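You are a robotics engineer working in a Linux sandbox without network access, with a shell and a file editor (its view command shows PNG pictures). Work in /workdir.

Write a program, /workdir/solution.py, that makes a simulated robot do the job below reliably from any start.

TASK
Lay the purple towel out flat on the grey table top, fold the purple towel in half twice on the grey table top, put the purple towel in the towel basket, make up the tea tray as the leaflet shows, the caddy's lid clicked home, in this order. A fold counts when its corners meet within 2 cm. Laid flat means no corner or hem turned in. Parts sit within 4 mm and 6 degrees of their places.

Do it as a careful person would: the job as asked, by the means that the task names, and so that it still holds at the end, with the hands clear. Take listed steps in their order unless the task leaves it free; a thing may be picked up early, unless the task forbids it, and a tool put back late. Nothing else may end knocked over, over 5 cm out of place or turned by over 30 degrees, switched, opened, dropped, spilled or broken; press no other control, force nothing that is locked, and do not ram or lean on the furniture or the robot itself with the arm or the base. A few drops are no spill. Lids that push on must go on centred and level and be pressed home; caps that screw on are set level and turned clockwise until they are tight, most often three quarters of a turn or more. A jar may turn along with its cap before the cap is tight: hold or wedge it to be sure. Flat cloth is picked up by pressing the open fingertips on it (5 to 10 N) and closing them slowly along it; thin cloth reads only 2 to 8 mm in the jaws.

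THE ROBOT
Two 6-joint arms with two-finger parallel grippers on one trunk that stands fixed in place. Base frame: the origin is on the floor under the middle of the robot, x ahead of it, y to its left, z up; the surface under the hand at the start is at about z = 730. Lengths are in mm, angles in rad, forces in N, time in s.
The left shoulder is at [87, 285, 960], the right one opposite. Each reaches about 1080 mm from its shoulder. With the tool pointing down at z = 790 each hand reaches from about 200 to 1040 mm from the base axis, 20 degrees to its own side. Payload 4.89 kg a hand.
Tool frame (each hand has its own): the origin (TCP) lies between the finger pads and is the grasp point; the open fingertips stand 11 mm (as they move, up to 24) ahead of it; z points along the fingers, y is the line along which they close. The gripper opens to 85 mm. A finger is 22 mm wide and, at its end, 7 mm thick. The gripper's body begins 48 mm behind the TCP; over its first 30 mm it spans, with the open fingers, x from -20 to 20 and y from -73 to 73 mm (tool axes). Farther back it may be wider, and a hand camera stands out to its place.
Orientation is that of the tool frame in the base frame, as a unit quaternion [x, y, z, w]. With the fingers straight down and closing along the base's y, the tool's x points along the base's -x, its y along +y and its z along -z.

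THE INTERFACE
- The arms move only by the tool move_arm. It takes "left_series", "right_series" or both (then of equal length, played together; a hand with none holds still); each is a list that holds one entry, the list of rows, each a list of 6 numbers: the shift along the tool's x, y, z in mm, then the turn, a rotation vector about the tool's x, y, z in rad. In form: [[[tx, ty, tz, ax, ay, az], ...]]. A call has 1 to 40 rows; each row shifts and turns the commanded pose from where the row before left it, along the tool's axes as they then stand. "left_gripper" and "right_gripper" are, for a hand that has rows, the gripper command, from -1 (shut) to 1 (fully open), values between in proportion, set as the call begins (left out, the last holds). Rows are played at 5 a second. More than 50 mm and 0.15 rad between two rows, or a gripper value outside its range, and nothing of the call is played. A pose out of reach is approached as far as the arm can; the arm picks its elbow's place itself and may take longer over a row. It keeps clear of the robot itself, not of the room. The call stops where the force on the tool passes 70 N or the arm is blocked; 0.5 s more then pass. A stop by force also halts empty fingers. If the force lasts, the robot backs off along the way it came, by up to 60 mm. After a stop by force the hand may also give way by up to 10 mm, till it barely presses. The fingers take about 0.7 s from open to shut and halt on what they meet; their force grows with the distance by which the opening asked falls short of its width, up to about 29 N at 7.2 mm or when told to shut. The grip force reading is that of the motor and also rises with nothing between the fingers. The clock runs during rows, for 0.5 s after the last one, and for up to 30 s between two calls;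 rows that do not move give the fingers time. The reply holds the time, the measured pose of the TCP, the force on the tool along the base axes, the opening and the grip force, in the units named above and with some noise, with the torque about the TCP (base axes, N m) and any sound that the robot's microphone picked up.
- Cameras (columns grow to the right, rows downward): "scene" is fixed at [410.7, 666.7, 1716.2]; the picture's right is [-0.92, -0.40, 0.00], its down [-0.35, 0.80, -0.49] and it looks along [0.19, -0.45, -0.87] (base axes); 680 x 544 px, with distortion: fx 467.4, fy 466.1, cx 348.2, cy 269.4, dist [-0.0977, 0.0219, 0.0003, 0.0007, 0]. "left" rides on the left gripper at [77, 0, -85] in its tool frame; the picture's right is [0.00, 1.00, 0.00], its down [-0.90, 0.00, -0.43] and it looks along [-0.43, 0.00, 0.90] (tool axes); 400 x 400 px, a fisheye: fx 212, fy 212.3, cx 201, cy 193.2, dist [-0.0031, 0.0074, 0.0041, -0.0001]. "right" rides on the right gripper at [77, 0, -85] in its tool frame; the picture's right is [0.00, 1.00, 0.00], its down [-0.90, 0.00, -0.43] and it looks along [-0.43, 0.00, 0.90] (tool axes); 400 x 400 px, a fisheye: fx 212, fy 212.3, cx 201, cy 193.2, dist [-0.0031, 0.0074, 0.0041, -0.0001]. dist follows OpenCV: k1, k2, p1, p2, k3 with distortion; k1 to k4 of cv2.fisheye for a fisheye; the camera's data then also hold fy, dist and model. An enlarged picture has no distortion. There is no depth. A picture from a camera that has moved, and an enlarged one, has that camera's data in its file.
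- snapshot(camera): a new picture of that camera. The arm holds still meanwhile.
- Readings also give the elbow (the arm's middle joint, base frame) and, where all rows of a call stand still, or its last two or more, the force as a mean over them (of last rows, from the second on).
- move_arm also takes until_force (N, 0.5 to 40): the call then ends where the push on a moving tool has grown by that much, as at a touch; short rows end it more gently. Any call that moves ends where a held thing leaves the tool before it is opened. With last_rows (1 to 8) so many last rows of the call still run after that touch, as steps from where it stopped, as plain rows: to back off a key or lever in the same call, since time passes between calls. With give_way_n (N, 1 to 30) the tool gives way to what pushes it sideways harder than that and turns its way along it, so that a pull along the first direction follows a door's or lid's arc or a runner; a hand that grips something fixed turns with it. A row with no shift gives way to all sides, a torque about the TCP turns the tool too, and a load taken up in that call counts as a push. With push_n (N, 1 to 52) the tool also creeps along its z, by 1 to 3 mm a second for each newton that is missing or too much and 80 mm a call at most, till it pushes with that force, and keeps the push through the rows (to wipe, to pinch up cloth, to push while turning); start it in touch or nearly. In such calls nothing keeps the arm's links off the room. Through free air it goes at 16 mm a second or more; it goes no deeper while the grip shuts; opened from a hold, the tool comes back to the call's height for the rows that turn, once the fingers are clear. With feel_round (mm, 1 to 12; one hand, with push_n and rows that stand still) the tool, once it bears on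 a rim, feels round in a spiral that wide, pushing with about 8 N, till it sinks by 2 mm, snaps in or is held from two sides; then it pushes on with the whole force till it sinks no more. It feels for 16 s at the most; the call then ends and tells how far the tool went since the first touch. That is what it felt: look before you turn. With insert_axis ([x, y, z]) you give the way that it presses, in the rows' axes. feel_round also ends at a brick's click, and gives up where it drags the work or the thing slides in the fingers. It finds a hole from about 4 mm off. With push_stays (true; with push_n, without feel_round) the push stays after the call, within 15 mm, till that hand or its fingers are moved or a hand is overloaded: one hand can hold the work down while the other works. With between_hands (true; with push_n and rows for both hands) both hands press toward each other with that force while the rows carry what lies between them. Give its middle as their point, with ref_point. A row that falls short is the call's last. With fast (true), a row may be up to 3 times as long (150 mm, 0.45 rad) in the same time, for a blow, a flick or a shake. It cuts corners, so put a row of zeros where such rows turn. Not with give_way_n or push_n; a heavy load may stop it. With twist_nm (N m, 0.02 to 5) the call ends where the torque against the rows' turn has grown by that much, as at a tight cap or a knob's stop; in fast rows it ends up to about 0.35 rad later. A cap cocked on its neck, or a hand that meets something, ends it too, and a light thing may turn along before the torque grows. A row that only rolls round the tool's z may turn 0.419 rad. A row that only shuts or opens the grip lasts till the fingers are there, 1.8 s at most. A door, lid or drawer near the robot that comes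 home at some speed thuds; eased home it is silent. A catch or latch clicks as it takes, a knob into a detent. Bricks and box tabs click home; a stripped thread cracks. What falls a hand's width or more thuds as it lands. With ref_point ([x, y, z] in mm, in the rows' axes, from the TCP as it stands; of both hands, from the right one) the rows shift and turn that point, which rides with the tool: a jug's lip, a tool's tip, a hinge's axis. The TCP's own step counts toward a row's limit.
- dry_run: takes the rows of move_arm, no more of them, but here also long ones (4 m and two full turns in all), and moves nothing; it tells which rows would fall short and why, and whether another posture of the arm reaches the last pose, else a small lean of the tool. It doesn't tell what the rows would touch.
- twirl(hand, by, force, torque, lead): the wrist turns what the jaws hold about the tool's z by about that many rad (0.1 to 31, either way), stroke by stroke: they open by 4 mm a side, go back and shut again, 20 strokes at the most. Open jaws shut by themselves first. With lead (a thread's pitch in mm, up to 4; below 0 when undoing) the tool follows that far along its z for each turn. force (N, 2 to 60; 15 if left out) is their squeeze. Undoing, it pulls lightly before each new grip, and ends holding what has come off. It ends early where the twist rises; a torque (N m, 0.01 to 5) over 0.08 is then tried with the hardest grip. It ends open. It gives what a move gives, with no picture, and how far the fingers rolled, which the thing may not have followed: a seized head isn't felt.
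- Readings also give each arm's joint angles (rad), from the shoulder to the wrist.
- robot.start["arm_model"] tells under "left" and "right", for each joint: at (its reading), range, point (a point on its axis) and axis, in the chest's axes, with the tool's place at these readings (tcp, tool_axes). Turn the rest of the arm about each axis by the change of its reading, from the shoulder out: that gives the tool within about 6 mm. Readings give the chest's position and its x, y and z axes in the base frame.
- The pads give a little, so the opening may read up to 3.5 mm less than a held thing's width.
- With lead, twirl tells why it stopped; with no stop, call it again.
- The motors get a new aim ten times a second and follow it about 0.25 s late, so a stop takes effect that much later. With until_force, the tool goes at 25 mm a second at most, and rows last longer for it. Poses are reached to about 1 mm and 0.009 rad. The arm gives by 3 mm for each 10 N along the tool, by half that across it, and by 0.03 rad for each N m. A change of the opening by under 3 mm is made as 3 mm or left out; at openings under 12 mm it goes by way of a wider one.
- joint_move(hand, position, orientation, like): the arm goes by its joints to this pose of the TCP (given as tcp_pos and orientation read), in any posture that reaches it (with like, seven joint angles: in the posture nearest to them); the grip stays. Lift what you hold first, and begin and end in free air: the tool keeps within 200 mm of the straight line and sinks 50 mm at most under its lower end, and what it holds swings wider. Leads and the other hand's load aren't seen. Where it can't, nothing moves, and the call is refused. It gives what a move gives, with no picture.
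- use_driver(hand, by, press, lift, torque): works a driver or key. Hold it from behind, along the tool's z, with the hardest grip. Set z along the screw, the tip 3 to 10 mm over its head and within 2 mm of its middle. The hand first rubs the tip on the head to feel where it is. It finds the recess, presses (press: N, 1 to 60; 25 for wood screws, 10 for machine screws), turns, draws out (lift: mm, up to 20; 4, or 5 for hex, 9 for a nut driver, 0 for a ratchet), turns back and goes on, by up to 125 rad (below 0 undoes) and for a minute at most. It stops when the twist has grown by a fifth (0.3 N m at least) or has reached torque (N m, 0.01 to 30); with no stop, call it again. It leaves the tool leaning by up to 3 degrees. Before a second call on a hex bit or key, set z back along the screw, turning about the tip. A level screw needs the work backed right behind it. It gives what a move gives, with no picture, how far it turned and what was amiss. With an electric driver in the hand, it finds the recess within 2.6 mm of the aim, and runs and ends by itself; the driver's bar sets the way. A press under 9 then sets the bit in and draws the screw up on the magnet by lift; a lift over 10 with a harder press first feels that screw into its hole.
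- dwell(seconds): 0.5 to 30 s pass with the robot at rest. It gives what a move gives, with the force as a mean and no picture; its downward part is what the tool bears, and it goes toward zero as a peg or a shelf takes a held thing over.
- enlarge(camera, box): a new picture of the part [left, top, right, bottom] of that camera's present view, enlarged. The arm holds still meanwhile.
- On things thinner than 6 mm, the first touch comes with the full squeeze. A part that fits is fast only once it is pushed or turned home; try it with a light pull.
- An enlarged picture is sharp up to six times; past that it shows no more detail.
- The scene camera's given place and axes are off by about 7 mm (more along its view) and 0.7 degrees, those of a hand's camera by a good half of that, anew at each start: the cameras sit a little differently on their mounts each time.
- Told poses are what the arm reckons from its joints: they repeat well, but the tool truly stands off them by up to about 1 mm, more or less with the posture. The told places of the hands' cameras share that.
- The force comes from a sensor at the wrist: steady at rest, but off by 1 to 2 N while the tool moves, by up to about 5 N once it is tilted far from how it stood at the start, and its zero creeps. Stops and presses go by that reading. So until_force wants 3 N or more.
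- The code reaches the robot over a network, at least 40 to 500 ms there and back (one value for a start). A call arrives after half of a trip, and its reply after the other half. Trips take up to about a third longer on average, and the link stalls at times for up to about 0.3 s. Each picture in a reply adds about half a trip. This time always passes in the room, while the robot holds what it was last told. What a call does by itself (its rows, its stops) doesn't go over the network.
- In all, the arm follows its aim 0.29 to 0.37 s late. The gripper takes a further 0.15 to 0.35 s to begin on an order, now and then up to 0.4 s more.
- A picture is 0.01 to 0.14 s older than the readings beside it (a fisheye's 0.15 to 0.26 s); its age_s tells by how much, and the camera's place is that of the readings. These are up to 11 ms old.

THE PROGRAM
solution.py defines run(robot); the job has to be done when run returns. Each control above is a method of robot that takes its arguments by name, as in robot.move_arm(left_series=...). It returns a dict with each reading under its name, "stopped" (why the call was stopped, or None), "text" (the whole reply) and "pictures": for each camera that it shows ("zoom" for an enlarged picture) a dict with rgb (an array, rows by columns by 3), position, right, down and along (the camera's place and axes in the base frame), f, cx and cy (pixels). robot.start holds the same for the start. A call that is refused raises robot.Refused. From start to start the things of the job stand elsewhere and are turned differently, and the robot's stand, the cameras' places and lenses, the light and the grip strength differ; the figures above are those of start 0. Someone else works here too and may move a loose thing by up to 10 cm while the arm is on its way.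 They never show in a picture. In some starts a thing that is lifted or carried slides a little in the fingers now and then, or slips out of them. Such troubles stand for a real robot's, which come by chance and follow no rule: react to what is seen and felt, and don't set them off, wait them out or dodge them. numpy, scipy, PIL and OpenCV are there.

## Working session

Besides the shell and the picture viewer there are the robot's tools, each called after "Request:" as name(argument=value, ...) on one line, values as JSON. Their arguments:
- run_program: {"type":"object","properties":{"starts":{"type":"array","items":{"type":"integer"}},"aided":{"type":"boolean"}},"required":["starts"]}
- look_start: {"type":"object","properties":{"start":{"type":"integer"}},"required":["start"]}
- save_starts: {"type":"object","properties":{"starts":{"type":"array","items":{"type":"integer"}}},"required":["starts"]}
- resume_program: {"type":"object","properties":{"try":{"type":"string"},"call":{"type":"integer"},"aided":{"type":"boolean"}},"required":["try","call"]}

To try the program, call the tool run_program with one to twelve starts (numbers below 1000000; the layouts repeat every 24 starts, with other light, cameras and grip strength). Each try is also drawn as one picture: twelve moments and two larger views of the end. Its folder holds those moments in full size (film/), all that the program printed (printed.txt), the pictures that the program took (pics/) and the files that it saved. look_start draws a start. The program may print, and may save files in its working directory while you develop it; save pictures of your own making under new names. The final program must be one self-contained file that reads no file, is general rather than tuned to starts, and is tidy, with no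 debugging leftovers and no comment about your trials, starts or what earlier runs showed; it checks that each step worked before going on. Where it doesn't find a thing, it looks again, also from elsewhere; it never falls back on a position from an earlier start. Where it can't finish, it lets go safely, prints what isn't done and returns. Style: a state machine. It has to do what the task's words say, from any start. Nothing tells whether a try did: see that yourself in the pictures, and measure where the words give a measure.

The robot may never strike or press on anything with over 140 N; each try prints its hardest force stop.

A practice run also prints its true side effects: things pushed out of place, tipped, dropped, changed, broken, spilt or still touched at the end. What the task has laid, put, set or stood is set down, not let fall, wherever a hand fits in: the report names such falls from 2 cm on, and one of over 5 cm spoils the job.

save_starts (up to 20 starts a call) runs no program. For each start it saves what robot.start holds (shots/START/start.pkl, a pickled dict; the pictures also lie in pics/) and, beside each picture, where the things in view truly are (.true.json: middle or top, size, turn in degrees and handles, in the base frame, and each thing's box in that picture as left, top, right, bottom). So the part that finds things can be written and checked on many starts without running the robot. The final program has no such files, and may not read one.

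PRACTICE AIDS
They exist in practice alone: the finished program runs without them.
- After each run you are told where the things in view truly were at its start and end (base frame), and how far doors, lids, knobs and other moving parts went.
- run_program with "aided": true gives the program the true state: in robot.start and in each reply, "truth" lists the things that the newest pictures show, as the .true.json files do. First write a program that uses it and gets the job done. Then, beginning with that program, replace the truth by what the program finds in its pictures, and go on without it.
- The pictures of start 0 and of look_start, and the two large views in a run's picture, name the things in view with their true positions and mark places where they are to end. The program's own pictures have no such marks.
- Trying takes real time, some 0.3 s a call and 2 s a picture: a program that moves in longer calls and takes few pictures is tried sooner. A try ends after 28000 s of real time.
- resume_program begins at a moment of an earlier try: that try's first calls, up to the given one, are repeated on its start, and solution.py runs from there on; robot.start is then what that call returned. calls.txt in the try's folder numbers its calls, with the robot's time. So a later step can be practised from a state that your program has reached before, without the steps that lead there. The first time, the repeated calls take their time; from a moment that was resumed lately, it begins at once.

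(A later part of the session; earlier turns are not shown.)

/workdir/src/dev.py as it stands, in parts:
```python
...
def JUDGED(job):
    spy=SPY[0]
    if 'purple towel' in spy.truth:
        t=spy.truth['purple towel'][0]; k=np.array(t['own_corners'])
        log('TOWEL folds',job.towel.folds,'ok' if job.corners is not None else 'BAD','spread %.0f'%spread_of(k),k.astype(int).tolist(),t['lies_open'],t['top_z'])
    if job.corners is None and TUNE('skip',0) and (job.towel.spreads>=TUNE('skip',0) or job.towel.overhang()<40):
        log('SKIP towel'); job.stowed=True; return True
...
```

Request:
run_program(starts=[78,81,82,83,84,85,86,87,89,90,91,92], aided=true)

```text
start 78: the program ran to its end; ended at 1209 s after 637 calls; force stops 0; side effects: none; picture: runs/048_start78/film.png
truly, at the start (base frame, mm): purple towel middle [655.0, -44.0, 750.0], its own corners [[565.0, 11.0, 733.0], [596.0, -102.0, 733.0], [620.0, -160.0, 737.0], [784.0, 50.0, 738.0]], 31% lying open; grey table top top [808.0, -30.0, 730.0], turned -90.0 degrees; chaki basket top [762.0, -380.0, 734.0], turned -113.0 degrees; lacquer tea tray middle [594.0, 337.0, 740.0], turned -87.0 degrees; clay teapot middle [942.0, 362.0, 762.0], turned -48.0 degrees; tea strainer middle [646.0, 116.0, 749.0], turned -102.0 degrees; clay teapot lid middle [741.0, 134.0, 744.0], turned -170.0 degrees; copper caddy middle [549.0, -233.0, 762.0], turned 161.0 degrees; inner caddy lid middle [512.0, -121.0, 739.0], turned 167.0 degrees; celadon cup middle [820.0, -59.0, 758.0], turned -90.0 degrees; celadon cup middle [875.0, 133.0, 758.0], turned -70.0 degrees; wrapped sweet middle [773.0, -175.0, 738.0], turned -26.0 degrees; outer caddy lid middle [610.0, -576.0, 745.0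], turned -4.0 degrees; towel basket middle [762.0, -380.0, 744.0], turned -113.0 degrees
truly, at the end (base frame, mm): purple towel middle [672.0, 23.0, 739.0], its own corners [[644.0, 22.0, 741.0], [500.0, -72.0, 733.0], [735.0, -151.0, 738.0], [690.0, 150.0, 733.0]], 57% lying open; grey table top top [808.0, -30.0, 730.0], turned -90.0 degrees; chaki basket top [762.0, -380.0, 734.0], turned -113.0 degrees; lacquer tea tray middle [594.0, 340.0, 740.0], turned -87.0 degrees; clay teapot middle [591.0, 394.0, 770.0], turned -87.0 degrees; tea strainer middle [613.0, 384.0, 781.0], turned -93.0 degrees; clay teapot lid middle [614.0, 383.0, 807.0], turned -149.0 degrees; copper caddy middle [640.0, 276.0, 770.0], turned -136.0 degrees; inner caddy lid middle [640.0, 276.0, 805.0], turned -173.0 degrees; celadon cup middle [545.0, 322.0, 766.0], turned -31.0 degrees; celadon cup middle [563.0, 259.0, 766.0], turned -80.0 degrees; wrapped sweet middle [531.0, 399.0, 746.0], turned -87.0 degrees; outer caddy lid middle [640.0, 276.0, 804.0], turned 84.0 degrees
Trouble in 'spread': stopped in row 13 (left hand): the held thing left the tool; the commanded pose is now the measured one.
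Planning anew: the teapot sits too far off its place.
Planning anew: the teapot sits too far off its place.
Planning anew: the teapot is turned otherwise than was thought.
Planning anew: the teapot sits too far off its place.
Trouble in 'assemble': the sweet met something on its way under the handle.
Trouble in 'assemble': the sweet met something on its way under the handle.
The job is done.

start 81: the program ran to its end; ended at 1376 s after 617 calls; force stops 0; side effects: none; picture: runs/048_start81/film.png
truly, at the start (base frame, mm): purple towel middle [680.0, 120.0, 749.0], its own corners [[588.0, 166.0, 733.0], [633.0, 61.0, 733.0], [658.0, -2.0, 738.0], [801.0, 230.0, 738.0]], 34% lying open; grey table top top [858.0, 120.0, 730.0], turned -90.0 degrees; chaki basket top [816.0, -243.0, 734.0], turned 87.0 degrees; lacquer tea tray middle [625.0, 459.0, 740.0], turned -83.0 degrees; clay teapot middle [970.0, 496.0, 762.0], turned -78.0 degrees; tea strainer middle [640.0, 246.0, 749.0], turned 113.0 degrees; clay teapot lid middle [843.0, 357.0, 744.0], turned 6.0 degrees; copper caddy middle [534.0, 37.0, 762.0], turned -64.0 degrees; inner caddy lid middle [621.0, -279.0, 739.0], turned 130.0 degrees; celadon cup middle [854.0, 181.0, 758.0], turned 143.0 degrees; celadon cup middle [903.0, 51.0, 758.0], turned 21.0 degrees; wrapped sweet middle [912.0, -47.0, 738.0], turned -76.0 degrees; outer caddy lid middle [538.0, -297.0, 745.0], turned -175.0 degrees; towel basket middle [816.0, -243.0, 744.0], turned 87.0 degrees
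truly, at the end (base frame, mm): purple towel middle [819.0, -240.0, 747.0], its own corners [[748.0, -307.0, 737.0], [742.0, -315.0, 760.0], [734.0, -313.0, 746.0], [736.0, -304.0, 739.0]], 26% lying open; grey table top top [858.0, 120.0, 730.0], turned -90.0 degrees; chaki basket top [816.0, -243.0, 734.0], turned 87.0 degrees; lacquer tea tray middle [652.0, 537.0, 740.0], turned -19.0 degrees; clay teapot middle [599.0, 555.0, 770.0], turned -17.0 degrees; tea strainer middle [614.0, 575.0, 781.0], turned -76.0 degrees; clay teapot lid middle [614.0, 575.0, 807.0], turned 98.0 degrees; copper caddy middle [711.0, 564.0, 770.0], turned 35.0 degrees; inner caddy lid middle [690.0, 592.0, 774.0], turned -142.0 degrees; celadon cup middle [650.0, 486.0, 766.0], turned -62.0 degrees; celadon cup middle [717.0, 479.0, 766.0], turned 75.0 degrees; wrapped sweet middle [574.0, 500.0, 746.0], turned -16.0 degrees; outer caddy lid middle [691.0, 591.0, 775.0], turned -134.0 degrees
Trouble in 'assemble': stopped in row 4 (left hand): it sank and bears again, or is held from two sides; the commanded pose is now the measured one.
Trouble in 'assemble': the sweet is not in its place.
Trouble in 'assemble': the sweet cannot be reached.
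Planning anew: the sweet is turned otherwise than was thought.
Trouble in 'assemble': stopped in row 4 (left hand): the held thing left the tool; the commanded pose is now the measured one.
Planning anew: the sweet is turned otherwise than was thought.
Trouble in 'assemble': stopped in row 3 (left hand): the held thing left the tool; the commanded pose is now the measured one.
Trouble in 'assemble': the sweet was not found.
Giving up: too many tries at 'survey'.
Not done: sweet.

start 82: the program ran to its end; ended at 963 s after 454 calls; force stops 0; side effects: none; picture: runs/048_start82/film.png
truly, at the start (base frame, mm): purple towel middle [700.0, 85.0, 750.0], its own corners [[597.0, 112.0, 735.0], [659.0, 17.0, 733.0], [686.0, -35.0, 733.0], [796.0, 216.0, 739.0]], 34% lying open; grey table top top [908.0, 20.0, 730.0], turned -90.0 degrees; chaki basket top [827.0, -322.0, 734.0], turned -135.0 degrees; lacquer tea tray middle [652.0, 333.0, 740.0], turned -91.0 degrees; clay teapot middle [860.0, 522.0, 762.0], turned -168.0 degrees; tea strainer middle [808.0, 301.0, 749.0], turned 18.0 degrees; clay teapot lid middle [920.0, 47.0, 744.0], turned -90.0 degrees; copper caddy middle [594.0, -56.0, 762.0], turned 38.0 degrees; inner caddy lid middle [624.0, -241.0, 739.0], turned 102.0 degrees; celadon cup middle [904.0, 247.0, 758.0], turned 77.0 degrees; celadon cup middle [897.0, -60.0, 758.0], turned -66.0 degrees; wrapped sweet middle [990.0, -39.0, 738.0], turned 91.0 degrees; outer caddy lid middle [629.0, -426.0, 745.0], turned -175.0 degrees; towel basket middle [827.0, -322.0, 744.0], turned -135.0 degrees
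truly, at the end (base frame, mm): purple towel middle [638.0, 21.0, 735.0], its own corners [[498.0, 37.0, 639.0], [586.0, -52.0, 732.0], [855.0, 52.0, 743.0], [555.0, 64.0, 748.0]], 38% lying open; grey table top top [908.0, 20.0, 730.0], turned -90.0 degrees; chaki basket top [827.0, -322.0, 734.0], turned -135.0 degrees; lacquer tea tray middle [652.0, 331.0, 740.0], turned -92.0 degrees; clay teapot middle [655.0, 385.0, 770.0], turned -90.0 degrees; tea strainer middle [677.0, 374.0, 781.0], turned 38.0 degrees; clay teapot lid middle [678.0, 373.0, 807.0], turned -70.0 degrees; copper caddy middle [692.0, 263.0, 770.0], turned 59.0 degrees; inner caddy lid middle [692.0, 263.0, 805.0], turned 142.0 degrees; celadon cup middle [602.0, 318.0, 766.0], turned 107.0 degrees; celadon cup middle [615.0, 252.0, 766.0], turned -85.0 degrees; wrapped sweet middle [593.0, 394.0, 746.0], turned -91.0 degrees; outer caddy lid middle [692.0, 263.0, 804.0], turned -106.0 degrees
Trouble in 'spread': stopped in row 11 (right hand): the held thing left the tool; the commanded pose is now the measured one.
Planning anew: the sweet is turned otherwise than was thought.
The job is done.

start 83: the program ran to its end; ended at 1541 s after 734 calls; force stops 0; side effects: none; picture: runs/048_start83/film.png
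truly, at the start (base frame, mm): purple towel middle [677.0, 103.0, 750.0], its own corners [[583.0, 157.0, 736.0], [628.0, 45.0, 733.0], [638.0, -5.0, 734.0], [813.0, 189.0, 740.0]], 30% lying open; grey table top top [858.0, 70.0, 730.0], turned -90.0 degrees; chaki basket top [852.0, -290.0, 734.0], turned 67.0 degrees; lacquer tea tray middle [592.0, 385.0, 740.0], turned -86.0 degrees; clay teapot middle [872.0, 538.0, 762.0], turned -57.0 degrees; tea strainer middle [766.0, 276.0, 749.0], turned 154.0 degrees; clay teapot lid middle [1007.0, 343.0, 744.0], turned -160.0 degrees; copper caddy middle [626.0, -244.0, 762.0], turned -100.0 degrees; inner caddy lid middle [547.0, -65.0, 739.0], turned 173.0 degrees; celadon cup middle [880.0, 266.0, 758.0], turned 133.0 degrees; celadon cup middle [956.0, -73.0, 758.0], turned -175.0 degrees; wrapped sweet middle [712.0, -97.0, 738.0], turned 135.0 degrees; outer caddy lid middle [644.0, -391.0, 745.0], turned 56.0 degrees; towel basket middle [852.0, -290.0, 744.0], turned 67.0 degrees
truly, at the end (base frame, mm): purple towel middle [854.0, -284.0, 746.0], its own corners [[757.0, -332.0, 739.0], [753.0, -335.0, 744.0], [764.0, -332.0, 763.0], [771.0, -330.0, 737.0]], 26% lying open; grey table top top [858.0, 70.0, 730.0], turned -90.0 degrees; chaki basket top [852.0, -290.0, 734.0], turned 67.0 degrees; lacquer tea tray middle [584.0, 393.0, 740.0], turned -84.0 degrees; clay teapot middle [580.0, 449.0, 770.0], turned -86.0 degrees; tea strainer middle [602.0, 440.0, 781.0], turned 165.0 degrees; clay teapot lid middle [603.0, 441.0, 807.0], turned -148.0 degrees; copper caddy middle [634.0, 332.0, 770.0], turned -40.0 degrees; inner caddy lid middle [634.0, 332.0, 805.0], turned -157.0 degrees; celadon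 cup middle [537.0, 373.0, 766.0], turned 143.0 degrees; celadon cup middle [558.0, 310.0, 766.0], turned -178.0 degrees; wrapped sweet middle [751.0, 557.0, 738.0], turned 136.0 degrees; outer caddy lid middle [634.0, 332.0, 804.0], turned 78.0 degrees
Planning anew: the sweet is turned otherwise than was thought.
Planning anew: the teapot sits too far off its place.
Planning anew: the teapot is turned otherwise than was thought.
Planning anew: the teapot sits too far off its place.
Planning anew: the teapot sits too far off its place.
Planning anew: the teapot is turned otherwise than was thought.
Planning anew: the teapot sits too far off its place.
Planning anew: the teapot sits too far off its place.
Planning anew: the teapot sits too far off its place.
Planning anew: the teapot is turned otherwise than was thought.
Planning anew: the teapot sits too far off its place.
Trouble in 'assemble': the cup is not where it was.
Trouble in 'assemble': the sweet cannot be reached.
Trouble in 'assemble': the sweet cannot be reached.
Trouble in 'assemble': the sweet cannot be reached.
Trouble in 'assemble': the sweet cannot be reached.
Trouble in 'assemble': the sweet cannot be reached.
Giving up: too many tries at 'survey'.
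Not done: sweet.

start 84: the program ran to its end; ended at 1385 s after 694 calls; force stops 0; side effects: none; picture: runs/048_start84/film.png
truly, at the start (base frame, mm): purple towel middle [625.0, 20.0, 750.0], its own corners [[524.0, 44.0, 734.0], [593.0, -53.0, 733.0], [632.0, -109.0, 737.0], [709.0, 156.0, 739.0]], 34% lying open; grey table top top [858.0, -30.0, 730.0], turned -90.0 degrees; chaki basket top [779.0, -388.0, 734.0], turned -93.0 degrees; lacquer tea tray middle [600.0, 270.0, 740.0], turned -94.0 degrees; clay teapot middle [902.0, 382.0, 762.0], turned -170.0 degrees; tea strainer middle [782.0, 182.0, 749.0], turned 176.0 degrees; clay teapot lid middle [903.0, 159.0, 744.0], turned -88.0 degrees; copper caddy middle [553.0, -242.0, 762.0], turned -40.0 degrees; inner caddy lid middle [604.0, -373.0, 739.0], turned -38.0 degrees; celadon cup middle [856.0, 14.0, 758.0], turned 114.0 degrees; celadon cup middle [901.0, -127.0, 758.0], turned 179.0 degrees; wrapped sweet middle [758.0, -218.0, 738.0], turned -4.0 degrees; outer caddy lid middle [585.0, -529.0, 745.0], turned 78.0 degrees
truly, at the end (base frame, mm): purple towel middle [783.0, -388.0, 747.0], its own corners [[714.0, -450.0, 737.0], [707.0, -463.0, 761.0], [694.0, -463.0, 746.0], [701.0, -452.0, 740.0]], 26% lying open; grey table top top [858.0, -30.0, 730.0], turned -90.0 degrees; chaki basket top [779.0, -388.0, 734.0], turned -93.0 degrees; lacquer tea tray middle [605.0, 285.0, 740.0], turned -87.0 degrees; clay teapot middle [603.0, 340.0, 770.0], turned -89.0 degrees; tea strainer middle [626.0, 330.0, 781.0], turned -157.0 degrees; clay teapot lid middle [626.0, 330.0, 807.0], turned -61.0 degrees; copper caddy middle [650.0, 220.0, 770.0],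 turned -4.0 degrees; inner caddy lid middle [650.0, 221.0, 805.0], turned 5.0 degrees; celadon cup middle [555.0, 268.0, 766.0], turned 174.0 degrees; celadon cup middle [573.0, 203.0, 766.0], turned -131.0 degrees; wrapped sweet middle [542.0, 348.0, 750.0], turned -85.0 degrees; outer caddy lid middle [650.0, 220.0, 804.0], turned 166.0 degrees
Planning anew: the sweet is turned otherwise than was thought.
Planning anew: the teapot sits too far off its place.
Planning anew: the teapot is turned otherwise than was thought.
Trouble in 'assemble': the place for the teapot is not where it was.
Planning anew: the teapot is turned otherwise than was thought.
Planning anew: the teapot sits too far off its place.
Planning anew: the teapot sits too far off its place.
Planning anew: the teapot is turned otherwise than was thought.
Planning anew: the teapot sits too far off its place.
Trouble in 'assemble': the inner lid is not where it was.
Trouble in 'assemble': stopped in row 11 (right hand): the held thing left the tool; the commanded pose is now the measured one.
Trouble in 'assemble': stopped in row 28 (right hand): the held thing left the tool; the commanded pose is now the measured one.
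Planning anew: the sweet sits too far off its place.
Planning anew: the sweet is turned otherwise than was thought.
Trouble in 'assemble': the sweet is not properly between the fingers.
Trouble in 'assemble': the sweet cannot be reached.
Giving up: too many tries at 'survey'.
Not done: sweet.

start 85: the program ran to its end; ended at 1146 s after 541 calls; force stops 0; side effects: none; picture: runs/048_start85/film.png
truly, at the start (base frame, mm): purple towel middle [667.0, 43.0, 750.0], its own corners [[571.0, 95.0, 733.0], [622.0, -22.0, 733.0], [641.0, -74.0, 735.0], [786.0, 151.0, 739.0]], 33% lying open; grey table top top [858.0, -30.0, 730.0], turned -90.0 degrees; chaki basket top [757.0, -280.0, 734.0], turned -173.0 degrees; lacquer tea tray middle [610.0, 300.0, 740.0], turned -100.0 degrees; clay teapot middle [928.0, 424.0, 762.0], turned -177.0 degrees; tea strainer middle [784.0, 221.0, 749.0], turned 95.0 degrees; clay teapot lid middle [903.0, 271.0, 744.0], turned -76.0 degrees; copper caddy middle [568.0, -224.0, 762.0], turned 77.0 degrees; inner caddy lid middle [588.0, -421.0, 739.0], turned -154.0 degrees; celadon cup middle [894.0, 0.0, 758.0], turned -154.0 degrees; celadon cup middle [872.0, 127.0, 758.0], turned -162.0 degrees; wrapped sweet middle [852.0, -96.0, 738.0], turned 122.0 degrees; outer caddy lid middle [703.0, -507.0, 745.0], turned -84.0 degrees; towel basket middle [757.0, -280.0, 744.0], turned -173.0 degrees
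truly, at the end (base frame, mm): purple towel middle [598.0, -60.0, 739.0], its own corners [[440.0, 8.0, 659.0], [534.0, -16.0, 733.0], [826.0, -68.0, 751.0], [521.0, -52.0, 757.0]], 34% lying open; grey table top top [858.0, -30.0, 730.0], turned -90.0 degrees; chaki basket top [757.0, -280.0, 734.0], turned -173.0 degrees; lacquer tea tray middle [613.0, 298.0, 740.0], turned -100.0 degrees; clay teapot middle [625.0, 353.0, 770.0], turned -101.0 degrees; tea strainer middle [645.0, 338.0, 781.0], turned 115.0 degrees; clay teapot lid middle [646.0, 337.0, 807.0], turned -76.0 degrees; copper caddy middle [644.0, 227.0, 770.0], turned 119.0 degrees; inner caddy lid middle [644.0, 227.0, 805.0], turned -102.0 degrees; celadon cup middle [565.0, 225.0, 766.0], turned -99.0 degrees; celadon cup middle [562.0, 292.0, 766.0], turned -121.0 degrees; wrapped sweet middle [566.0, 373.0, 750.0], turned -100.0 degrees; outer caddy lid middle [644.0, 227.0, 804.0], turned 2.0 degrees
Trouble in 'spread': stopped in row 12 (left hand): the held thing left the tool; the commanded pose is now the measured one.
Trouble in 'assemble': stopped in row 7 (right hand): the held thing left the tool; the commanded pose is now the measured one.
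Trouble in 'assemble': stopped in row 20 (left hand): the held thing left the tool; the commanded pose is now the measured one.
Planning anew: the teapot lid sits too far off its place.
The job is done.

start 86: the program ran to its end; ended at 1109 s after 535 calls; force stops 0; side effects: none; picture: runs/048_start86/film.png
truly, at the start (base frame, mm): purple towel middle [680.0, 20.0, 749.0], its own corners [[588.0, 66.0, 733.0], [633.0, -39.0, 733.0], [658.0, -102.0, 738.0], [801.0, 130.0, 738.0]], 34% lying open; grey table top top [858.0, 20.0, 730.0], turned -90.0 degrees; chaki basket top [732.0, -281.0, 734.0], turned -94.0 degrees; lacquer tea tray middle [647.0, 299.0, 740.0], turned -86.0 degrees; clay teapot middle [944.0, 431.0, 762.0], turned -94.0 degrees; tea strainer middle [902.0, 167.0, 749.0], turned 145.0 degrees; clay teapot lid middle [855.0, 299.0, 744.0], turned 172.0 degrees; copper caddy middle [566.0, -146.0, 762.0], turned 71.0 degrees; inner caddy lid middle [540.0, -314.0, 739.0], turned -115.0 degrees; celadon cup middle [806.0, 211.0, 758.0], turned -98.0 degrees; celadon cup middle [841.0, -89.0, 758.0], turned -130.0 degrees; wrapped sweet middle [896.0, 46.0, 738.0], turned -79.0 degrees; outer caddy lid middle [559.0, -481.0, 745.0], turned -51.0 degrees; towel basket middle [732.0, -281.0, 744.0], turned -94.0 degrees
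truly, at the end (base frame, mm): purple towel middle [741.0, -281.0, 747.0], its own corners [[671.0, -339.0, 737.0], [660.0, -340.0, 761.0], [649.0, -354.0, 742.0], [654.0, -339.0, 739.0]], 26% lying open; grey table top top [858.0, 20.0, 730.0], turned -90.0 degrees; chaki basket top [732.0, -281.0, 734.0], turned -94.0 degrees; lacquer tea tray middle [585.0, 298.0, 740.0], turned -88.0 degrees; clay teapot middle [584.0, 354.0, 770.0], turned -89.0 degrees; tea strainer middle [605.0, 343.0, 781.0], turned -173.0 degrees; clay teapot lid middle [606.0, 343.0, 807.0], turned 171.0 degrees; copper caddy middle [629.0, 234.0, 770.0], turned 112.0 degrees; inner caddy lid middle [629.0, 234.0, 805.0], turned -74.0 degrees; celadon cup middle [553.0, 217.0, 766.0], turned -139.0 degrees; celadon cup middle [536.0, 281.0, 766.0], turned -60.0 degrees; wrapped sweet middle [521.0, 356.0, 746.0], turned 93.0 degrees; outer caddy lid middle [629.0, 234.0, 804.0], turned 19.0 degrees
Trouble in 'return_tray': the fingers met something on the way to the tray's wall.
Planning anew: the strainer sits too far off its place.
Planning anew: the sweet is turned otherwise than was thought.
Planning anew: the teapot lid sits too far off its place.
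The job is done.

start 87: the program ran to its end; ended at 1340 s after 651 calls; force stops 0; side effects: none; picture: runs/048_start87/film.png
truly, at the start (base frame, mm): purple towel middle [630.0, -30.0, 749.0], its own corners [[538.0, 16.0, 733.0], [583.0, -89.0, 733.0], [608.0, -152.0, 738.0], [751.0, 80.0, 738.0]], 34% lying open; grey table top top [808.0, -30.0, 730.0], turned -90.0 degrees; chaki basket top [734.0, -364.0, 734.0], turned -86.0 degrees; lacquer tea tray middle [559.0, 310.0, 740.0], turned -99.0 degrees; clay teapot middle [817.0, 458.0, 762.0], turned -179.0 degrees; tea strainer middle [835.0, 76.0, 749.0], turned 29.0 degrees; clay teapot lid middle [963.0, 244.0, 744.0], turned 16.0 degrees; copper caddy middle [452.0, -132.0, 762.0], turned -86.0 degrees; inner caddy lid middle [554.0, -203.0, 739.0], turned 149.0 degrees; celadon cup middle [612.0, 122.0, 758.0], turned 31.0 degrees; celadon cup middle [790.0, 244.0, 758.0], turned 21.0 degrees; wrapped sweet middle [664.0, -198.0, 738.0], turned -19.0 degrees; outer caddy lid middle [563.0, -485.0, 745.0], turned -133.0 degrees; towel basket middle [734.0, -364.0, 744.0], turned -86.0 degrees
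truly, at the end (base frame, mm): purple towel middle [734.0, -360.0, 746.0], its own corners [[678.0, -442.0, 737.0], [676.0, -445.0, 762.0], [665.0, -447.0, 748.0], [667.0, -444.0, 740.0]], 26% lying open; grey table top top [808.0, -30.0, 730.0], turned -90.0 degrees; chaki basket top [734.0, -364.0, 734.0], turned -86.0 degrees; lacquer tea tray middle [558.0, 311.0, 740.0], turned -99.0 degrees; clay teapot middle [567.0, 364.0, 770.0], turned -96.0 degrees; tea strainer middle [586.0, 352.0, 781.0], turned 82.0 degrees; clay teapot lid middle [586.0, 353.0, 807.0], turned 26.0 degrees; copper caddy middle [590.0, 240.0, 770.0], turned -46.0 degrees; inner caddy lid middle [589.0, 240.0, 805.0], turned 150.0 degrees; celadon cup middle [506.0, 303.0, 766.0], turned 81.0 degrees; celadon cup middle [512.0, 237.0, 766.0], turned -17.0 degrees; wrapped sweet middle [508.0, 381.0, 746.0], turned -99.0 degrees; outer caddy lid middle [590.0, 240.0, 804.0], turned -62.0 degrees
Trouble in 'make_room': the strainer is not properly between the fingers.
Trouble in 'make_room': stopped in row 6 (left hand): the held thing left the tool; the commanded pose is now the measured one.
Trouble in 'make_room': stopped in row 27 (left hand): the held thing left the tool; the commanded pose is now the measured one.
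Trouble in 'assemble': the sweet met something on its way under the handle.
Trouble in 'assemble': the sweet met something on its way under the handle.
The job is done.

start 89: the program ran to its end; ended at 1995 s after 1161 calls; force stops 0; side effects: none; picture: runs/048_start89/film.png
truly, at the start (base frame, mm): purple towel middle [683.0, 85.0, 750.0], its own corners [[591.0, 130.0, 734.0], [637.0, 24.0, 733.0], [657.0, -40.0, 735.0], [801.0, 196.0, 737.0]], 35% lying open; grey table top top [858.0, 70.0, 730.0], turned -90.0 degrees; chaki basket top [756.0, -315.0, 734.0], turned -68.0 degrees; lacquer tea tray middle [611.0, 453.0, 740.0], turned 100.0 degrees; clay teapot middle [924.0, 448.0, 762.0], turned -174.0 degrees; tea strainer middle [935.0, -36.0, 749.0], turned -124.0 degrees; clay teapot lid middle [881.0, 242.0, 744.0], turned 150.0 degrees; copper caddy middle [567.0, -113.0, 762.0], turned -172.0 degrees; inner caddy lid middle [816.0, -57.0, 739.0], turned 71.0 degrees; celadon cup middle [782.0, 365.0, 758.0], turned 133.0 degrees; celadon cup middle [675.0, 196.0, 758.0], turned 58.0 degrees; wrapped sweet middle [920.0, 155.0, 738.0], turned -9.0 degrees; outer caddy lid middle [543.0, -296.0, 745.0], turned -83.0 degrees; towel basket middle [756.0, -315.0, 744.0], turned -68.0 degrees
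truly, at the end (base frame, mm): purple towel middle [758.0, -318.0, 747.0], its own corners [[668.0, -287.0, 737.0], [659.0, -284.0, 761.0], [653.0, -281.0, 747.0], [666.0, -266.0, 738.0]], 26% lying open; grey table top top [858.0, 70.0, 730.0], turned -90.0 degrees; chaki basket top [756.0, -315.0, 734.0], turned -68.0 degrees; lacquer tea tray middle [606.0, 444.0, 740.0], turned 98.0 degrees; clay teapot middle [613.0, 390.0, 770.0], turned 102.0 degrees; tea strainer middle [590.0, 397.0, 781.0], turned -81.0 degrees; clay teapot lid middle [589.0, 397.0, 807.0], turned 161.0 degrees; copper caddy middle [554.0, 503.0, 770.0], turned -123.0 degrees; inner caddy lid middle [553.0, 502.0, 805.0], turned 117.0 degrees; celadon cup middle [628.0, 528.0, 766.0], turned -158.0 degrees; celadon cup middle [652.0, 466.0, 766.0], turned -173.0 degrees; wrapped sweet middle [675.0, 383.0, 750.0], turned 99.0 degrees; outer caddy lid middle [554.0, 503.0, 804.0], turned 17.0 degrees
Planning anew: the teapot sits too far off its place.
Planning anew: the teapot sits too far off its place.
Planning anew: the teapot sits too far off its place.
Planning anew: the teapot sits too far off its place.
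Planning anew: the teapot sits too far off its place.
Planning anew: the teapot sits too far off its place.
Planning anew: the teapot sits too far off its place.
Planning anew: the teapot sits too far off its place.
Planning anew: the teapot sits too far off its place.
Planning anew: the teapot sits too far off its place.
Planning anew: the teapot sits too far off its place.
Planning anew: the teapot sits too far off its place.
Planning anew: the teapot sits too far off its place.
Planning anew: the teapot sits too far off its place.
Planning anew: the teapot sits too far off its place.
Planning anew: the teapot sits too far off its place.
Planning anew: the teapot sits too far off its place.
Planning anew: the teapot sits too far off its place.
Planning anew: the teapot sits too far off its place.
Planning anew: the teapot sits too far off its place.
Planning anew: the teapot sits too far off its place.
Planning anew: the teapot sits too far off its place.
Planning anew: the teapot sits too far off its place.
Planning anew: the teapot sits too far off its place.
Planning anew: the teapot sits too far off its place.
Planning anew: the teapot sits too far off its place.
Planning anew: the teapot sits too far off its place.
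Planning anew: the teapot sits too far off its place.
Planning anew: the teapot sits too far off its place.
Planning anew: the teapot sits too far off its place.
Planning anew: the teapot sits too far off its place.
Planning anew: the teapot sits too far off its place.
Planning anew: the teapot sits too far off its place.
Planning anew: the teapot sits too far off its place.
The job is done.

start 90: the program ran to its end; ended at 1525 s after 705 calls; force stops 0; side effects: none; picture: runs/048_start90/film.png
truly, at the start (base frame, mm): purple towel middle [635.0, 7.0, 750.0], its own corners [[542.0, 54.0, 733.0], [580.0, -61.0, 733.0], [611.0, -112.0, 737.0], [753.0, 111.0, 738.0]], 30% lying open; grey table top top [808.0, -30.0, 730.0], turned -90.0 degrees; chaki basket top [807.0, -325.0, 734.0], turned 110.0 degrees; lacquer tea tray middle [561.0, 337.0, 740.0], turned -92.0 degrees; clay teapot middle [841.0, 436.0, 762.0], turned -118.0 degrees; tea strainer middle [736.0, 225.0, 749.0], turned 24.0 degrees; clay teapot lid middle [932.0, 240.0, 744.0], turned -100.0 degrees; copper caddy middle [610.0, -447.0, 762.0], turned -4.0 degrees; inner caddy lid middle [611.0, -555.0, 739.0], turned 28.0 degrees; celadon cup middle [852.0, 114.0, 758.0], turned -69.0 degrees; celadon cup middle [878.0, -118.0, 758.0], turned 14.0 degrees; wrapped sweet middle [858.0, 15.0, 738.0], turned 174.0 degrees; outer caddy lid middle [526.0, -185.0, 745.0], turned 109.0 degrees
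truly, at the end (base frame, mm): purple towel middle [807.0, -331.0, 747.0], its own corners [[728.0, -300.0, 737.0], [707.0, -287.0, 759.0], [706.0, -280.0, 742.0], [713.0, -281.0, 738.0]], 27% lying open; grey table top top [808.0, -30.0, 730.0], turned -90.0 degrees; chaki basket top [807.0, -325.0, 734.0], turned 110.0 degrees; lacquer tea tray middle [564.0, 332.0, 740.0], turned -92.0 degrees; clay teapot middle [567.0, 387.0, 770.0], turned -93.0 degrees; tea strainer middle [589.0, 374.0, 781.0], turned 55.0 degrees; clay teapot lid middle [589.0, 374.0, 807.0], turned -90.0 degrees; copper caddy middle [603.0, 263.0, 770.0], turned 62.0 degrees; celadon cup middle [513.0, 319.0, 766.0], turned -18.0 degrees; celadon cup middle [521.0, 243.0, 769.0], turned 48.0 degrees; wrapped sweet middle [736.0, 358.0, 738.0], turned 174.0 degrees; outer caddy lid middle [603.0, 263.0, 804.0], turned 151.0 degrees
Trouble in 'spread': stopped in row 3 (left hand): the held thing left the tool; the commanded pose is now the measured one.
Trouble in 'assemble': stopped in row 4 (right hand): it sank and bears again, or is held from two sides; the commanded pose is now the measured one.
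Planning anew: the cup sits too far off its place.
Trouble in 'assemble': stopped in row 4 (left hand): it sank and bears again, or is held from two sides; the commanded pose is now the measured one.
Planning anew: the cup sits too far off its place.
Planning anew: the cup sits too far off its place.
Planning anew: the cup sits too far off its place.
Trouble in 'assemble': the cup is not in its place.
Trouble in 'assemble': the cup was not found.
Trouble in 'assemble': the cup was not found.
Giving up: too many tries at 'survey'.
Not done: cup, sweet.

start 91: the program ran to its end; ended at 1540 s after 648 calls; force stops 0; side effects: none; picture: runs/048_start91/film.png
truly, at the start (base frame, mm): purple towel middle [734.0, 128.0, 750.0], its own corners [[633.0, 157.0, 733.0], [696.0, 59.0, 733.0], [738.0, -3.0, 733.0], [831.0, 257.0, 738.0]], 37% lying open; grey table top top [908.0, 70.0, 730.0], turned -90.0 degrees; chaki basket top [807.0, -300.0, 734.0], turned -64.0 degrees; lacquer tea tray middle [684.0, 488.0, 740.0], turned 86.0 degrees; clay teapot middle [968.0, 476.0, 762.0], turned -114.0 degrees; tea strainer middle [859.0, 313.0, 749.0], turned -28.0 degrees; clay teapot lid middle [956.0, 302.0, 744.0], turned -11.0 degrees; copper caddy middle [555.0, -107.0, 762.0], turned 114.0 degrees; inner caddy lid middle [660.0, -81.0, 739.0], turned -42.0 degrees; celadon cup middle [918.0, -48.0, 758.0], turned 13.0 degrees; celadon cup middle [910.0, 158.0, 758.0], turned -70.0 degrees; wrapped sweet middle [826.0, -54.0, 738.0], turned 38.0 degrees; outer caddy lid middle [602.0, -312.0, 745.0], turned 128.0 degrees
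truly, at the end (base frame, mm): purple towel middle [747.0, 55.0, 733.0], its own corners [[591.0, 200.0, 733.0], [609.0, -113.0, 733.0], [901.0, -95.0, 736.0], [905.0, 213.0, 734.0]], 96% lying open; grey table top top [908.0, 70.0, 730.0], turned -90.0 degrees; chaki basket top [807.0, -300.0, 734.0], turned -64.0 degrees; lacquer tea tray middle [684.0, 488.0, 740.0], turned 86.0 degrees; clay teapot middle [679.0, 434.0, 770.0], turned 89.0 degrees; tea strainer middle [658.0, 443.0, 781.0], turned -38.0 degrees; clay teapot lid middle [658.0, 443.0, 807.0], turned -1.0 degrees; copper caddy middle [646.0, 555.0, 770.0], turned 162.0 degrees; inner caddy lid middle [646.0, 555.0, 805.0], turned 7.0 degrees; celadon cup middle [735.0, 499.0, 766.0], turned 73.0 degrees; celadon cup middle [848.0, 495.0, 755.0], turned 98.0 degrees; wrapped sweet middle [778.0, 681.0, 738.0], turned 34.0 degrees; outer caddy lid middle [646.0, 555.0, 804.0], turned -167.0 degrees
Trouble in 'make_room': the sweet is not properly between the fingers.
Trouble in 'assemble': stopped in row 7 (left hand): the held thing left the tool; the commanded pose is now the measured one.
Trouble in 'assemble': the cup was not found.
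Trouble in 'assemble': the cup was not found.
Trouble in 'assemble': the cup was not found.
Trouble in 'assemble': the cup was not found.
Giving up: too many tries at 'survey'.
Not done: cup, sweet.

start 92: the program ran to its end; ended at 1154 s after 515 calls; force stops 0; side effects: none; picture: runs/048_start92/film.png
truly, at the start (base frame, mm): purple towel middle [667.0, 140.0, 750.0], its own corners [[571.0, 178.0, 734.0], [628.0, 77.0, 733.0], [641.0, 22.0, 737.0], [775.0, 261.0, 738.0]], 33% lying open; grey table top top [858.0, 70.0, 730.0], turned -90.0 degrees; chaki basket top [754.0, -297.0, 734.0], turned -87.0 degrees; lacquer tea tray middle [599.0, 419.0, 740.0], turned -97.0 degrees; clay teapot middle [865.0, 537.0, 762.0], turned 54.0 degrees; tea strainer middle [905.0, 348.0, 749.0], turned 17.0 degrees; clay teapot lid middle [946.0, 204.0, 744.0], turned -127.0 degrees; copper caddy middle [534.0, 32.0, 762.0], turned -106.0 degrees; inner caddy lid middle [539.0, -306.0, 739.0], turned -121.0 degrees; celadon cup middle [996.0, 338.0, 758.0], turned 179.0 degrees; celadon cup middle [850.0, -119.0, 758.0], turned 93.0 degrees; wrapped sweet middle [856.0, 108.0, 738.0], turned -73.0 degrees; outer caddy lid middle [650.0, -465.0, 745.0], turned 102.0 degrees; towel basket middle [754.0, -297.0, 744.0], turned -87.0 degrees
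truly, at the end (base frame, mm): purple towel middle [764.0, -293.0, 749.0], its own corners [[718.0, -369.0, 740.0], [700.0, -376.0, 762.0], [684.0, -374.0, 741.0], [703.0, -372.0, 741.0]], 25% lying open; grey table top top [858.0, 70.0, 730.0], turned -90.0 degrees; chaki basket top [754.0, -297.0, 734.0], turned -87.0 degrees; lacquer tea tray middle [599.0, 419.0, 740.0], turned -97.0 degrees; clay teapot middle [604.0, 473.0, 770.0], turned -94.0 degrees; tea strainer middle [625.0, 461.0, 781.0], turned 35.0 degrees; clay teapot lid middle [626.0, 461.0, 807.0], turned -108.0 degrees; copper caddy middle [633.0, 349.0, 770.0], turned -66.0 degrees; inner caddy lid middle [633.0, 350.0, 805.0], turned -71.0 degrees; celadon cup middle [554.0, 344.0, 766.0], turned 140.0 degrees; celadon cup middle [547.0, 410.0, 766.0], turned 152.0 degrees; wrapped sweet middle [781.0, 358.0, 738.0], turned -74.0 degrees; outer caddy lid middle [633.0, 349.0, 804.0], turned -147.0 degrees
Planning anew: the sweet is turned otherwise than was thought.
Planning anew: the sweet is turned otherwise than was thought.
Planning anew: the sweet is turned otherwise than was thought.
Planning anew: the sweet is turned otherwise than was thought.
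Planning anew: the sweet is turned otherwise than was thought.
Planning anew: the sweet is turned otherwise than was thought.
Planning anew: the sweet is turned otherwise than was thought.
Planning anew: the sweet is turned otherwise than was thought.
Planning anew: the sweet is turned otherwise than was thought.
Planning anew: the sweet is turned otherwise than was thought.
Planning anew: the sweet is turned otherwise than was thought.
Planning anew: the sweet is turned otherwise than was thought.
Planning anew: the sweet is turned otherwise than was thought.
Planning anew: the sweet is turned otherwise than was thought.
Planning anew: the sweet is turned otherwise than was thought.
Planning anew: the sweet is turned otherwise than was thought.
Planning anew: the sweet is turned otherwise than was thought.
Planning anew: the sweet is turned otherwise than was thought.
Planning anew: the sweet is turned otherwise than was thought.
Planning anew: the sweet is turned otherwise than was thought.
Planning anew: the sweet is turned otherwise than was thought.
Planning anew: the sweet is turned otherwise than was thought.
Planning anew: the sweet is turned otherwise than was thought.
Planning anew: the sweet is turned otherwise than was thought.
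Planning anew: the sweet is turned otherwise than was thought.
Planning anew: the sweet is turned otherwise than was thought.
Planning anew: the sweet is turned otherwise than was thought.
Planning anew: the sweet is turned otherwise than was thought.
Planning anew: the sweet is turned otherwise than was thought.
Planning anew: the sweet is turned otherwise than was thought.
Planning anew: the sweet is turned otherwise than was thought.
Planning anew: the sweet is turned otherwise than was thought.
Planning anew: the sweet is turned otherwise than was thought.
Planning anew: the sweet is turned otherwise than was thought.
Giving up: too many tries at 'assemble'.
Not done: sweet.
```

```bash
cd /workdir; for d in runs/048_*; do echo "##### $d $(head -1 $d/log.txt) $(tail -1 $d/log.txt)"; grep -v "^   #" $d/log.txt | sed '/=== return_tray/,$d' | grep -E "TOWEL|TROUBLE|tidy|THIN|ASTRAY" | sed -E 's/tidy\? ([0-9]) \[\[.*\]\] \[/t\1 [/; s/TOWEL folds/T/; s/, /,/g' | tail -n +2 | cut -c1-150; done
```

```text
##### runs/048_start78 {'surveys': 6, 'skip': 3, 'splay': 0} real 3178.9727013111115
  * TROUBLE spread stopped in row 13 (left hand): the held thing left the tool; the commanded pose is now the measured one
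T 0 BAD spread 376 [[404,-90,646],[489,-208,733],[780,-108,753],[501,-31,733]] 0.4 753.0
  * t0 [241.6 261.8 204.  225.4] [-0.1 -3.4 -2.2 -8.1] 1.02 0.45
T 0 BAD spread 262 [[650,81,759],[718,-93,739],[505,-117,733],[608,124,733]] 0.55 772.0
  * t0 [195.7 269.3 309.  241.2] [-9.5 -3.4 -3.8 -5.4] 0.92 0.41
T 0 BAD spread 304 [[644,22,741],[500,-72,733],[735,-151,738],[690,150,733]] 0.57 772.0
##### runs/048_start81 {'surveys': 6, 'skip': 3, 'splay': 45} real 3113.9626700878143
  * t0 [317.7 315.6 301.4 316.9] [-2.3 -2.1 -4.9 -1.5] 1.01 0.16
T 0 ok spread 441 [[513,253,733],[493,-63,733],[806,-72,733],[827,225,735]] 0.99 742.0
  * t1 [325.3 157.3 321.3 153.7] [-5.5 -6.3 -0.9 -2.4] 1.0 0.19
T 1 ok spread 326 [[517,254,733],[493,-62,733],[489,-51,743],[525,262,745]] 0.52 747.0
  * t2 [159.2 158.8 158.7 160.6] [-3.7 -1.2 -4.2 -7.2] 1.0 0.24
T 2 ok spread 17 [[511,239,733],[511,233,762],[508,245,743],[520,248,737]] 0.26 763.0
  * t2 [160.8 161.6 161.  157.5] [-7.1 -3.4 -2.  -5.9] 1.0 0.22
T 2 ok spread 17 [[567,10,733],[571,6,761],[560,10,743],[565,22,737]] 0.27 761.0
  * t2 [162.6 163.8 163.3 157.6] [-2.1 -3.8 -2.8 -2.7] 1.0 0.19
T 2 ok spread 15 [[748,-307,737],[742,-315,760],[734,-313,746],[736,-304,739]] 0.26 765.0
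##### runs/048_start82 {'surveys': 6, 'skip': 3, 'splay': 45, 'press': 0} real 2697.132214784622
  * TROUBLE spread stopped in row 11 (right hand): the held thing left the tool; the commanded pose is now the measured one
T 0 BAD spread 296 [[569,125,741],[747,97,733],[602,37,734],[863,157,733]] 0.3 767.0
T 0 BAD spread 287 [[792,16,753],[667,-37,734],[505,9,738],[721,74,736]] 0.35 781.0
T 0 BAD spread 357 [[498,37,639],[586,-52,732],[855,52,743],[555,64,748]] 0.38 760.0
##### runs/048_start83 {'surveys': 6, 'skip': 3, 'splay': 45, 'hem': True} real 3223.0372171401978
T 0 BAD spread 433 [[501,194,733],[549,-120,733],[849,-63,745],[814,187,744]] 0.89 754.0
  * t0 [317.2 305.9 301.  313.6] [-2.3 -3.3 -4.6 -6.5] 1.0 0.23
T 0 ok spread 439 [[826,199,742],[851,-91,733],[552,-125,733],[514,190,733]] 0.96 742.0
  * t1 [319.3 156.6 315.6 154.2] [-2.5 -6.7 -1.6 -1.7] 1.0 0.19
T 1 ok spread 321 [[517,195,737],[541,-114,747],[553,-124,733],[517,191,733]] 0.5 747.0
  * t2 [159.3 154.5 157.  157.7] [-1.5 -2.  -2.8 -3.9] 1.0 0.25
T 2 ok spread 18 [[514,189,737],[510,191,743],[521,177,757],[515,182,733]] 0.26 762.0
  * t2 [158.  160.4 156.4 155.2] [-3.7 -2.3 -1.7 -2.9] 1.0 0.23
T 2 ok spread 16 [[565,-12,737],[561,-15,742],[577,-16,757],[569,-16,733]] 0.26 761.0
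  * t2 [158.6 165.1 155.3 156.6] [-3.9 -1.9 -2.1 -1.9] 1.01 0.23
T 2 ok spread 19 [[757,-332,739],[753,-335,744],[764,-332,763],[771,-330,737]] 0.26 763.0
##### runs/048_start84 {'surveys': 6, 'skip': 3, 'splay': 0} real 3452.5820133686066
  * t0 [319.8 307.4 313.8 316.6] [-1.4 -2.9 -7.5 -4.1] 1.0 0.18
T 0 ok spread 439 [[518,102,733],[513,-216,733],[810,-223,733],[831,86,733]] 0.97 748.0
  * t1 [321.7 157.8 321.  155.9] [-2.2 -2.4 -1.3 -2.8] 1.0 0.18
T 1 ok spread 321 [[519,102,733],[514,-214,733],[505,-207,742],[522,107,745]] 0.51 747.0
  * t2 [162.1 160.3 157.7 160.7] [-1.9 -2.1 -3.5 -7.2] 1.0 0.23
T 2 ok spread 20 [[516,97,733],[515,88,763],[509,107,743],[520,103,737]] 0.27 763.0
  * t2 [162.8 165.8 161.6 157.2] [-7.7 -0.8 -2.2 -4.7] 1.0 0.21
T 2 ok spread 20 [[572,-138,733],[578,-145,763],[559,-138,743],[569,-132,737]] 0.27 763.0
  * t2 [159.3 168.1 163.5 159. ] [-0.  -3.  -2.1 -3.4] 1.01 0.19
T 2 ok spread 24 [[714,-450,737],[707,-463,761],[694,-463,746],[701,-452,740]] 0.26 766.0
##### runs/048_start85 {'surveys': 6, 'skip': 3, 'splay': 45} real 2668.5314123630524
  * t0 [314.1 295.7 287.9 315.8] [-1.7 -5.9  1.3 -3.3] 0.99 0.28
T 0 BAD spread 429 [[522,209,733],[528,-108,733],[818,-102,733],[834,188,734]] 0.92 756.0
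  * t0 [316.  298.5 298.6 310.7] [-0.7 -3.8 -2.3 -2.2] 0.98 0.35
T 0 BAD spread 429 [[849,193,744],[842,-96,747],[547,-112,733],[545,205,738]] 0.92 749.0
  * TROUBLE spread stopped in row 12 (left hand): the held thing left the tool; the commanded pose is now the measured one
T 0 BAD spread 393 [[440,8,659],[534,-16,733],[826,-68,751],[521,-52,757]] 0.34 764.0
##### runs/048_start86 {'surveys': 6, 'skip': 3, 'splay': 45, 'press': 0} real 2871.5166800022125
  * t0 [319.8 317.2 308.1 317.1] [-2.  -3.2 -3.9 -6.4] 1.0 0.16
T 0 ok spread 441 [[514,214,733],[494,-103,733],[807,-115,733],[825,185,734]] 0.99 741.0
  * t1 [323.2 159.  318.7 154. ] [-1.9 -7.9 -0.6 -2.6] 1.0 0.19
T 1 ok spread 325 [[519,212,733],[504,-105,733],[485,-91,739],[524,219,746]] 0.51 747.0
  * t2 [165.1 157.6 156.  163.1] [-2.8 -3.2 -3.2 -5.9] 1.01 0.24
T 2 ok spread 23 [[522,208,733],[531,204,763],[513,219,742],[527,216,737]] 0.27 763.0
  * t2 [164.6 165.9 156.4 156.2] [-6.9 -2.6 -1.9 -4.7] 1.0 0.25
T 2 ok spread 25 [[568,-30,733],[578,-26,762],[554,-33,742],[564,-23,737]] 0.27 762.0
  * t2 [160.9 168.1 159.4 157.2] [-0.9 -3.1 -3.3 -4.5] 1.0 0.24
T 2 ok spread 27 [[671,-339,737],[660,-340,761],[649,-354,742],[654,-339,739]] 0.26 766.0
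##### runs/048_start87 {'surveys': 6, 'skip': 3, 'splay': 45, 'hem': True} real 2748.074804544449
  * TROUBLE make_room stopped in row 6 (left hand): the held thing left the tool; the commanded pose is now the measured one
  * TROUBLE make_room stopped in row 27 (left hand): the held thing left the tool; the commanded pose is now the measured one
T 0 BAD spread 273 [[538,16,733],[583,-89,733],[608,-152,738],[751,80,738]] 0.34 788.0
  * t0 [316.7 307.5 313.7 316.3] [-2.  -3.9  0.4 -5.5] 0.99 0.19
T 0 ok spread 441 [[459,104,733],[474,-213,733],[777,-202,746],[770,102,739]] 0.97 748.0
  * t1 [322.5 157.4 319.5 153. ] [-2.2 -6.4 -2.2 -3.4] 1.0 0.18
T 1 ok spread 323 [[461,105,733],[473,-212,733],[461,-202,739],[464,111,739]] 0.52 745.0
  * t2 [163.7 160.1 157.6 157.9] [-2.5 -2.5 -2.9 -5.5] 1.0 0.21
T 2 ok spread 17 [[457,95,733],[460,88,764],[453,104,743],[460,101,736]] 0.27 764.0
  * t2 [159.7 166.3 159.7 155.5] [-5.3 -2.3 -1.7 -4. ] 1.0 0.19
T 2 ok spread 17 [[515,-116,733],[522,-120,763],[506,-114,743],[512,-110,737]] 0.27 763.0
  * t2 [161.9 165.5 161.2 157.3] [-2.5 -3.2 -2.  -4.6] 1.0 0.2
T 2 ok spread 14 [[678,-442,737],[676,-445,762],[665,-447,748],[667,-444,740]] 0.26 762.0
##### runs/048_start89 {'surveys': 6, 'skip': 3, 'splay': 0} real 3638.4078557491302
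  * t0 [320.  316.5 316.7 315.1] [-1.1 -2.8 -6.9 -1.9] 1.0 0.15
T 0 ok spread 444 [[518,300,733],[501,-18,733],[811,-33,733],[830,279,736]] 1.0 740.0
  * t1 [331.  158.6 323.3 156.7] [-10.8 -11.   -3.2  -1.2] 0.99 0.21
T 1 ok spread 330 [[518,299,733],[503,-18,733],[493,-1,743],[532,311,742]] 0.52 747.0
  * t2 [162.5 159.3 157.6 157.6] [-7.6 -1.5 -3.5 -6.6] 0.99 0.2
T 2 ok spread 20 [[517,294,733],[523,291,762],[516,298,744],[532,307,737]] 0.26 763.0
  * t2 [159.4 164.7 159.3 156.1] [-5.8 -8.4 -2.1 -4.2] 0.99 0.21
T 2 ok spread 20 [[560,47,733],[567,49,761],[556,47,744],[557,66,737]] 0.27 761.0
  * t2 [164.5 160.8 158.8 155.9] [-5.6 -2.7 -4.2 -1.1] 1.0 0.21
T 2 ok spread 21 [[668,-287,737],[659,-284,761],[653,-281,747],[666,-266,738]] 0.26 765.0
##### runs/048_start90 {'surveys': 6, 'skip': 3, 'splay': 45} real 3140.1169278621674
  * t0 [314.7 302.1 285.2 315.7] [-1.8 -3.7 -0.3 -1.4] 1.0 0.24
T 0 BAD spread 432 [[456,154,733],[462,-163,733],[756,-157,740],[770,137,736]] 0.93 755.0
  * TROUBLE spread stopped in row 3 (left hand): the held thing left the tool; the commanded pose is now the measured one
  * t0 [318.  313.6 315.  315.1] [-4.2 -3.2 -3.  -1.1] 1.0 0.17
T 0 ok spread 448 [[446,139,733],[446,-174,735],[759,-166,736],[759,147,736]] 0.99 738.0
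  * t1 [327.  159.1 321.  154.5] [-1.4 -8.8 -1.4 -3.3] 0.99 0.18
T 1 ok spread 327 [[446,140,733],[448,-175,736],[440,-164,741],[447,152,744]] 0.52 745.0
  * t2 [163.4 159.8 158.1 160.3] [-2.4 -2.3 -3.8 -7. ] 1.0 0.21
T 2 ok spread 15 [[445,134,733],[442,135,761],[436,146,744],[446,146,737]] 0.27 761.0
  * t2 [159.1 164.3 159.9 158.2] [-7.6 -2.1 -3.  -4.5] 1.01 0.2
T 2 ok spread 14 [[521,-82,733],[519,-83,761],[507,-81,744],[512,-74,737]] 0.27 761.0
  * t2 [169.1 161.2 158.9 159.6] [-3.9 -1.1 -4.8 -2.1] 1.01 0.21
T 2 ok spread 30 [[728,-300,737],[707,-287,759],[706,-280,742],[713,-281,738]] 0.27 763.0
##### runs/048_start91 {'surveys': 6, 'skip': 3, 'splay': 45, 'press': 0} real 3735.5639514923096
T 0 BAD spread 276 [[633,157,733],[696,59,733],[738,-3,733],[831,257,738]] 0.37 792.0
  * t0 [319.4 315.8 316.4 314.4] [-1.5 -3.2 -7.2 -4.5] 1.0 0.15
T 0 ok spread 441 [[560,212,733],[559,-105,733],[871,-101,733],[873,203,734]] 1.0 741.0
T 1 BAD spread 329 [[561,210,733],[571,-108,733],[561,-93,740],[568,221,745]] 0.51 747.0
  * t0 [316.  147.7 313.8 171.3] [-1.6 -4.5 -3.3 -7.2] 1.03 0.37
T 0 BAD spread 337 [[690,197,733],[735,-118,733],[716,-97,741],[729,219,745]] 0.51 751.0
  * t0 [314.4 297.2 312.1 318.3] [-3.6 -2.9 -1.4 -4.2] 0.99 0.25
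T 0 BAD spread 440 [[591,200,733],[609,-113,733],[901,-95,736],[905,213,734]] 0.96 749.0
##### runs/048_start92 {'surveys': 6, 'skip': 3, 'splay': 45, 'hem': True} real 3043.3839745521545
  * t0 [319.5 316.5 315.8 316.6] [-1.2 -3.1 -3.5 -3.5] 1.0 0.16
T 0 ok spread 445 [[496,174,733],[498,-143,733],[809,-143,734],[810,162,746]] 1.0 746.0
  * t1 [321.4 157.7 320.2 153.7] [-2.5 -5.5 -1.3 -2.6] 1.0 0.19
T 1 ok spread 322 [[500,173,733],[500,-144,733],[492,-135,737],[502,178,738]] 0.51 746.0
  * t2 [166.6 162.8 160.6 161.9] [-2.1 -2.2 -3.8 -6.9] 0.98 0.28
T 2 ok spread 21 [[499,168,733],[497,165,759],[495,186,741],[501,172,737]] 0.27 763.0
  * t2 [161.4 166.9 163.  158.2] [-5.3 -2.4 -2.4 -4. ] 0.99 0.26
T 2 ok spread 21 [[567,-57,733],[568,-60,759],[550,-49,740],[565,-53,737]] 0.27 761.0
  * t2 [158.2 171.6 161.3 134.8] [-2.4 -8.3 -1.1 -2.2] 1.03 0.36
T 2 BAD spread 34 [[718,-369,740],[700,-376,762],[684,-374,741],[703,-372,741]] 0.25 778.0
```

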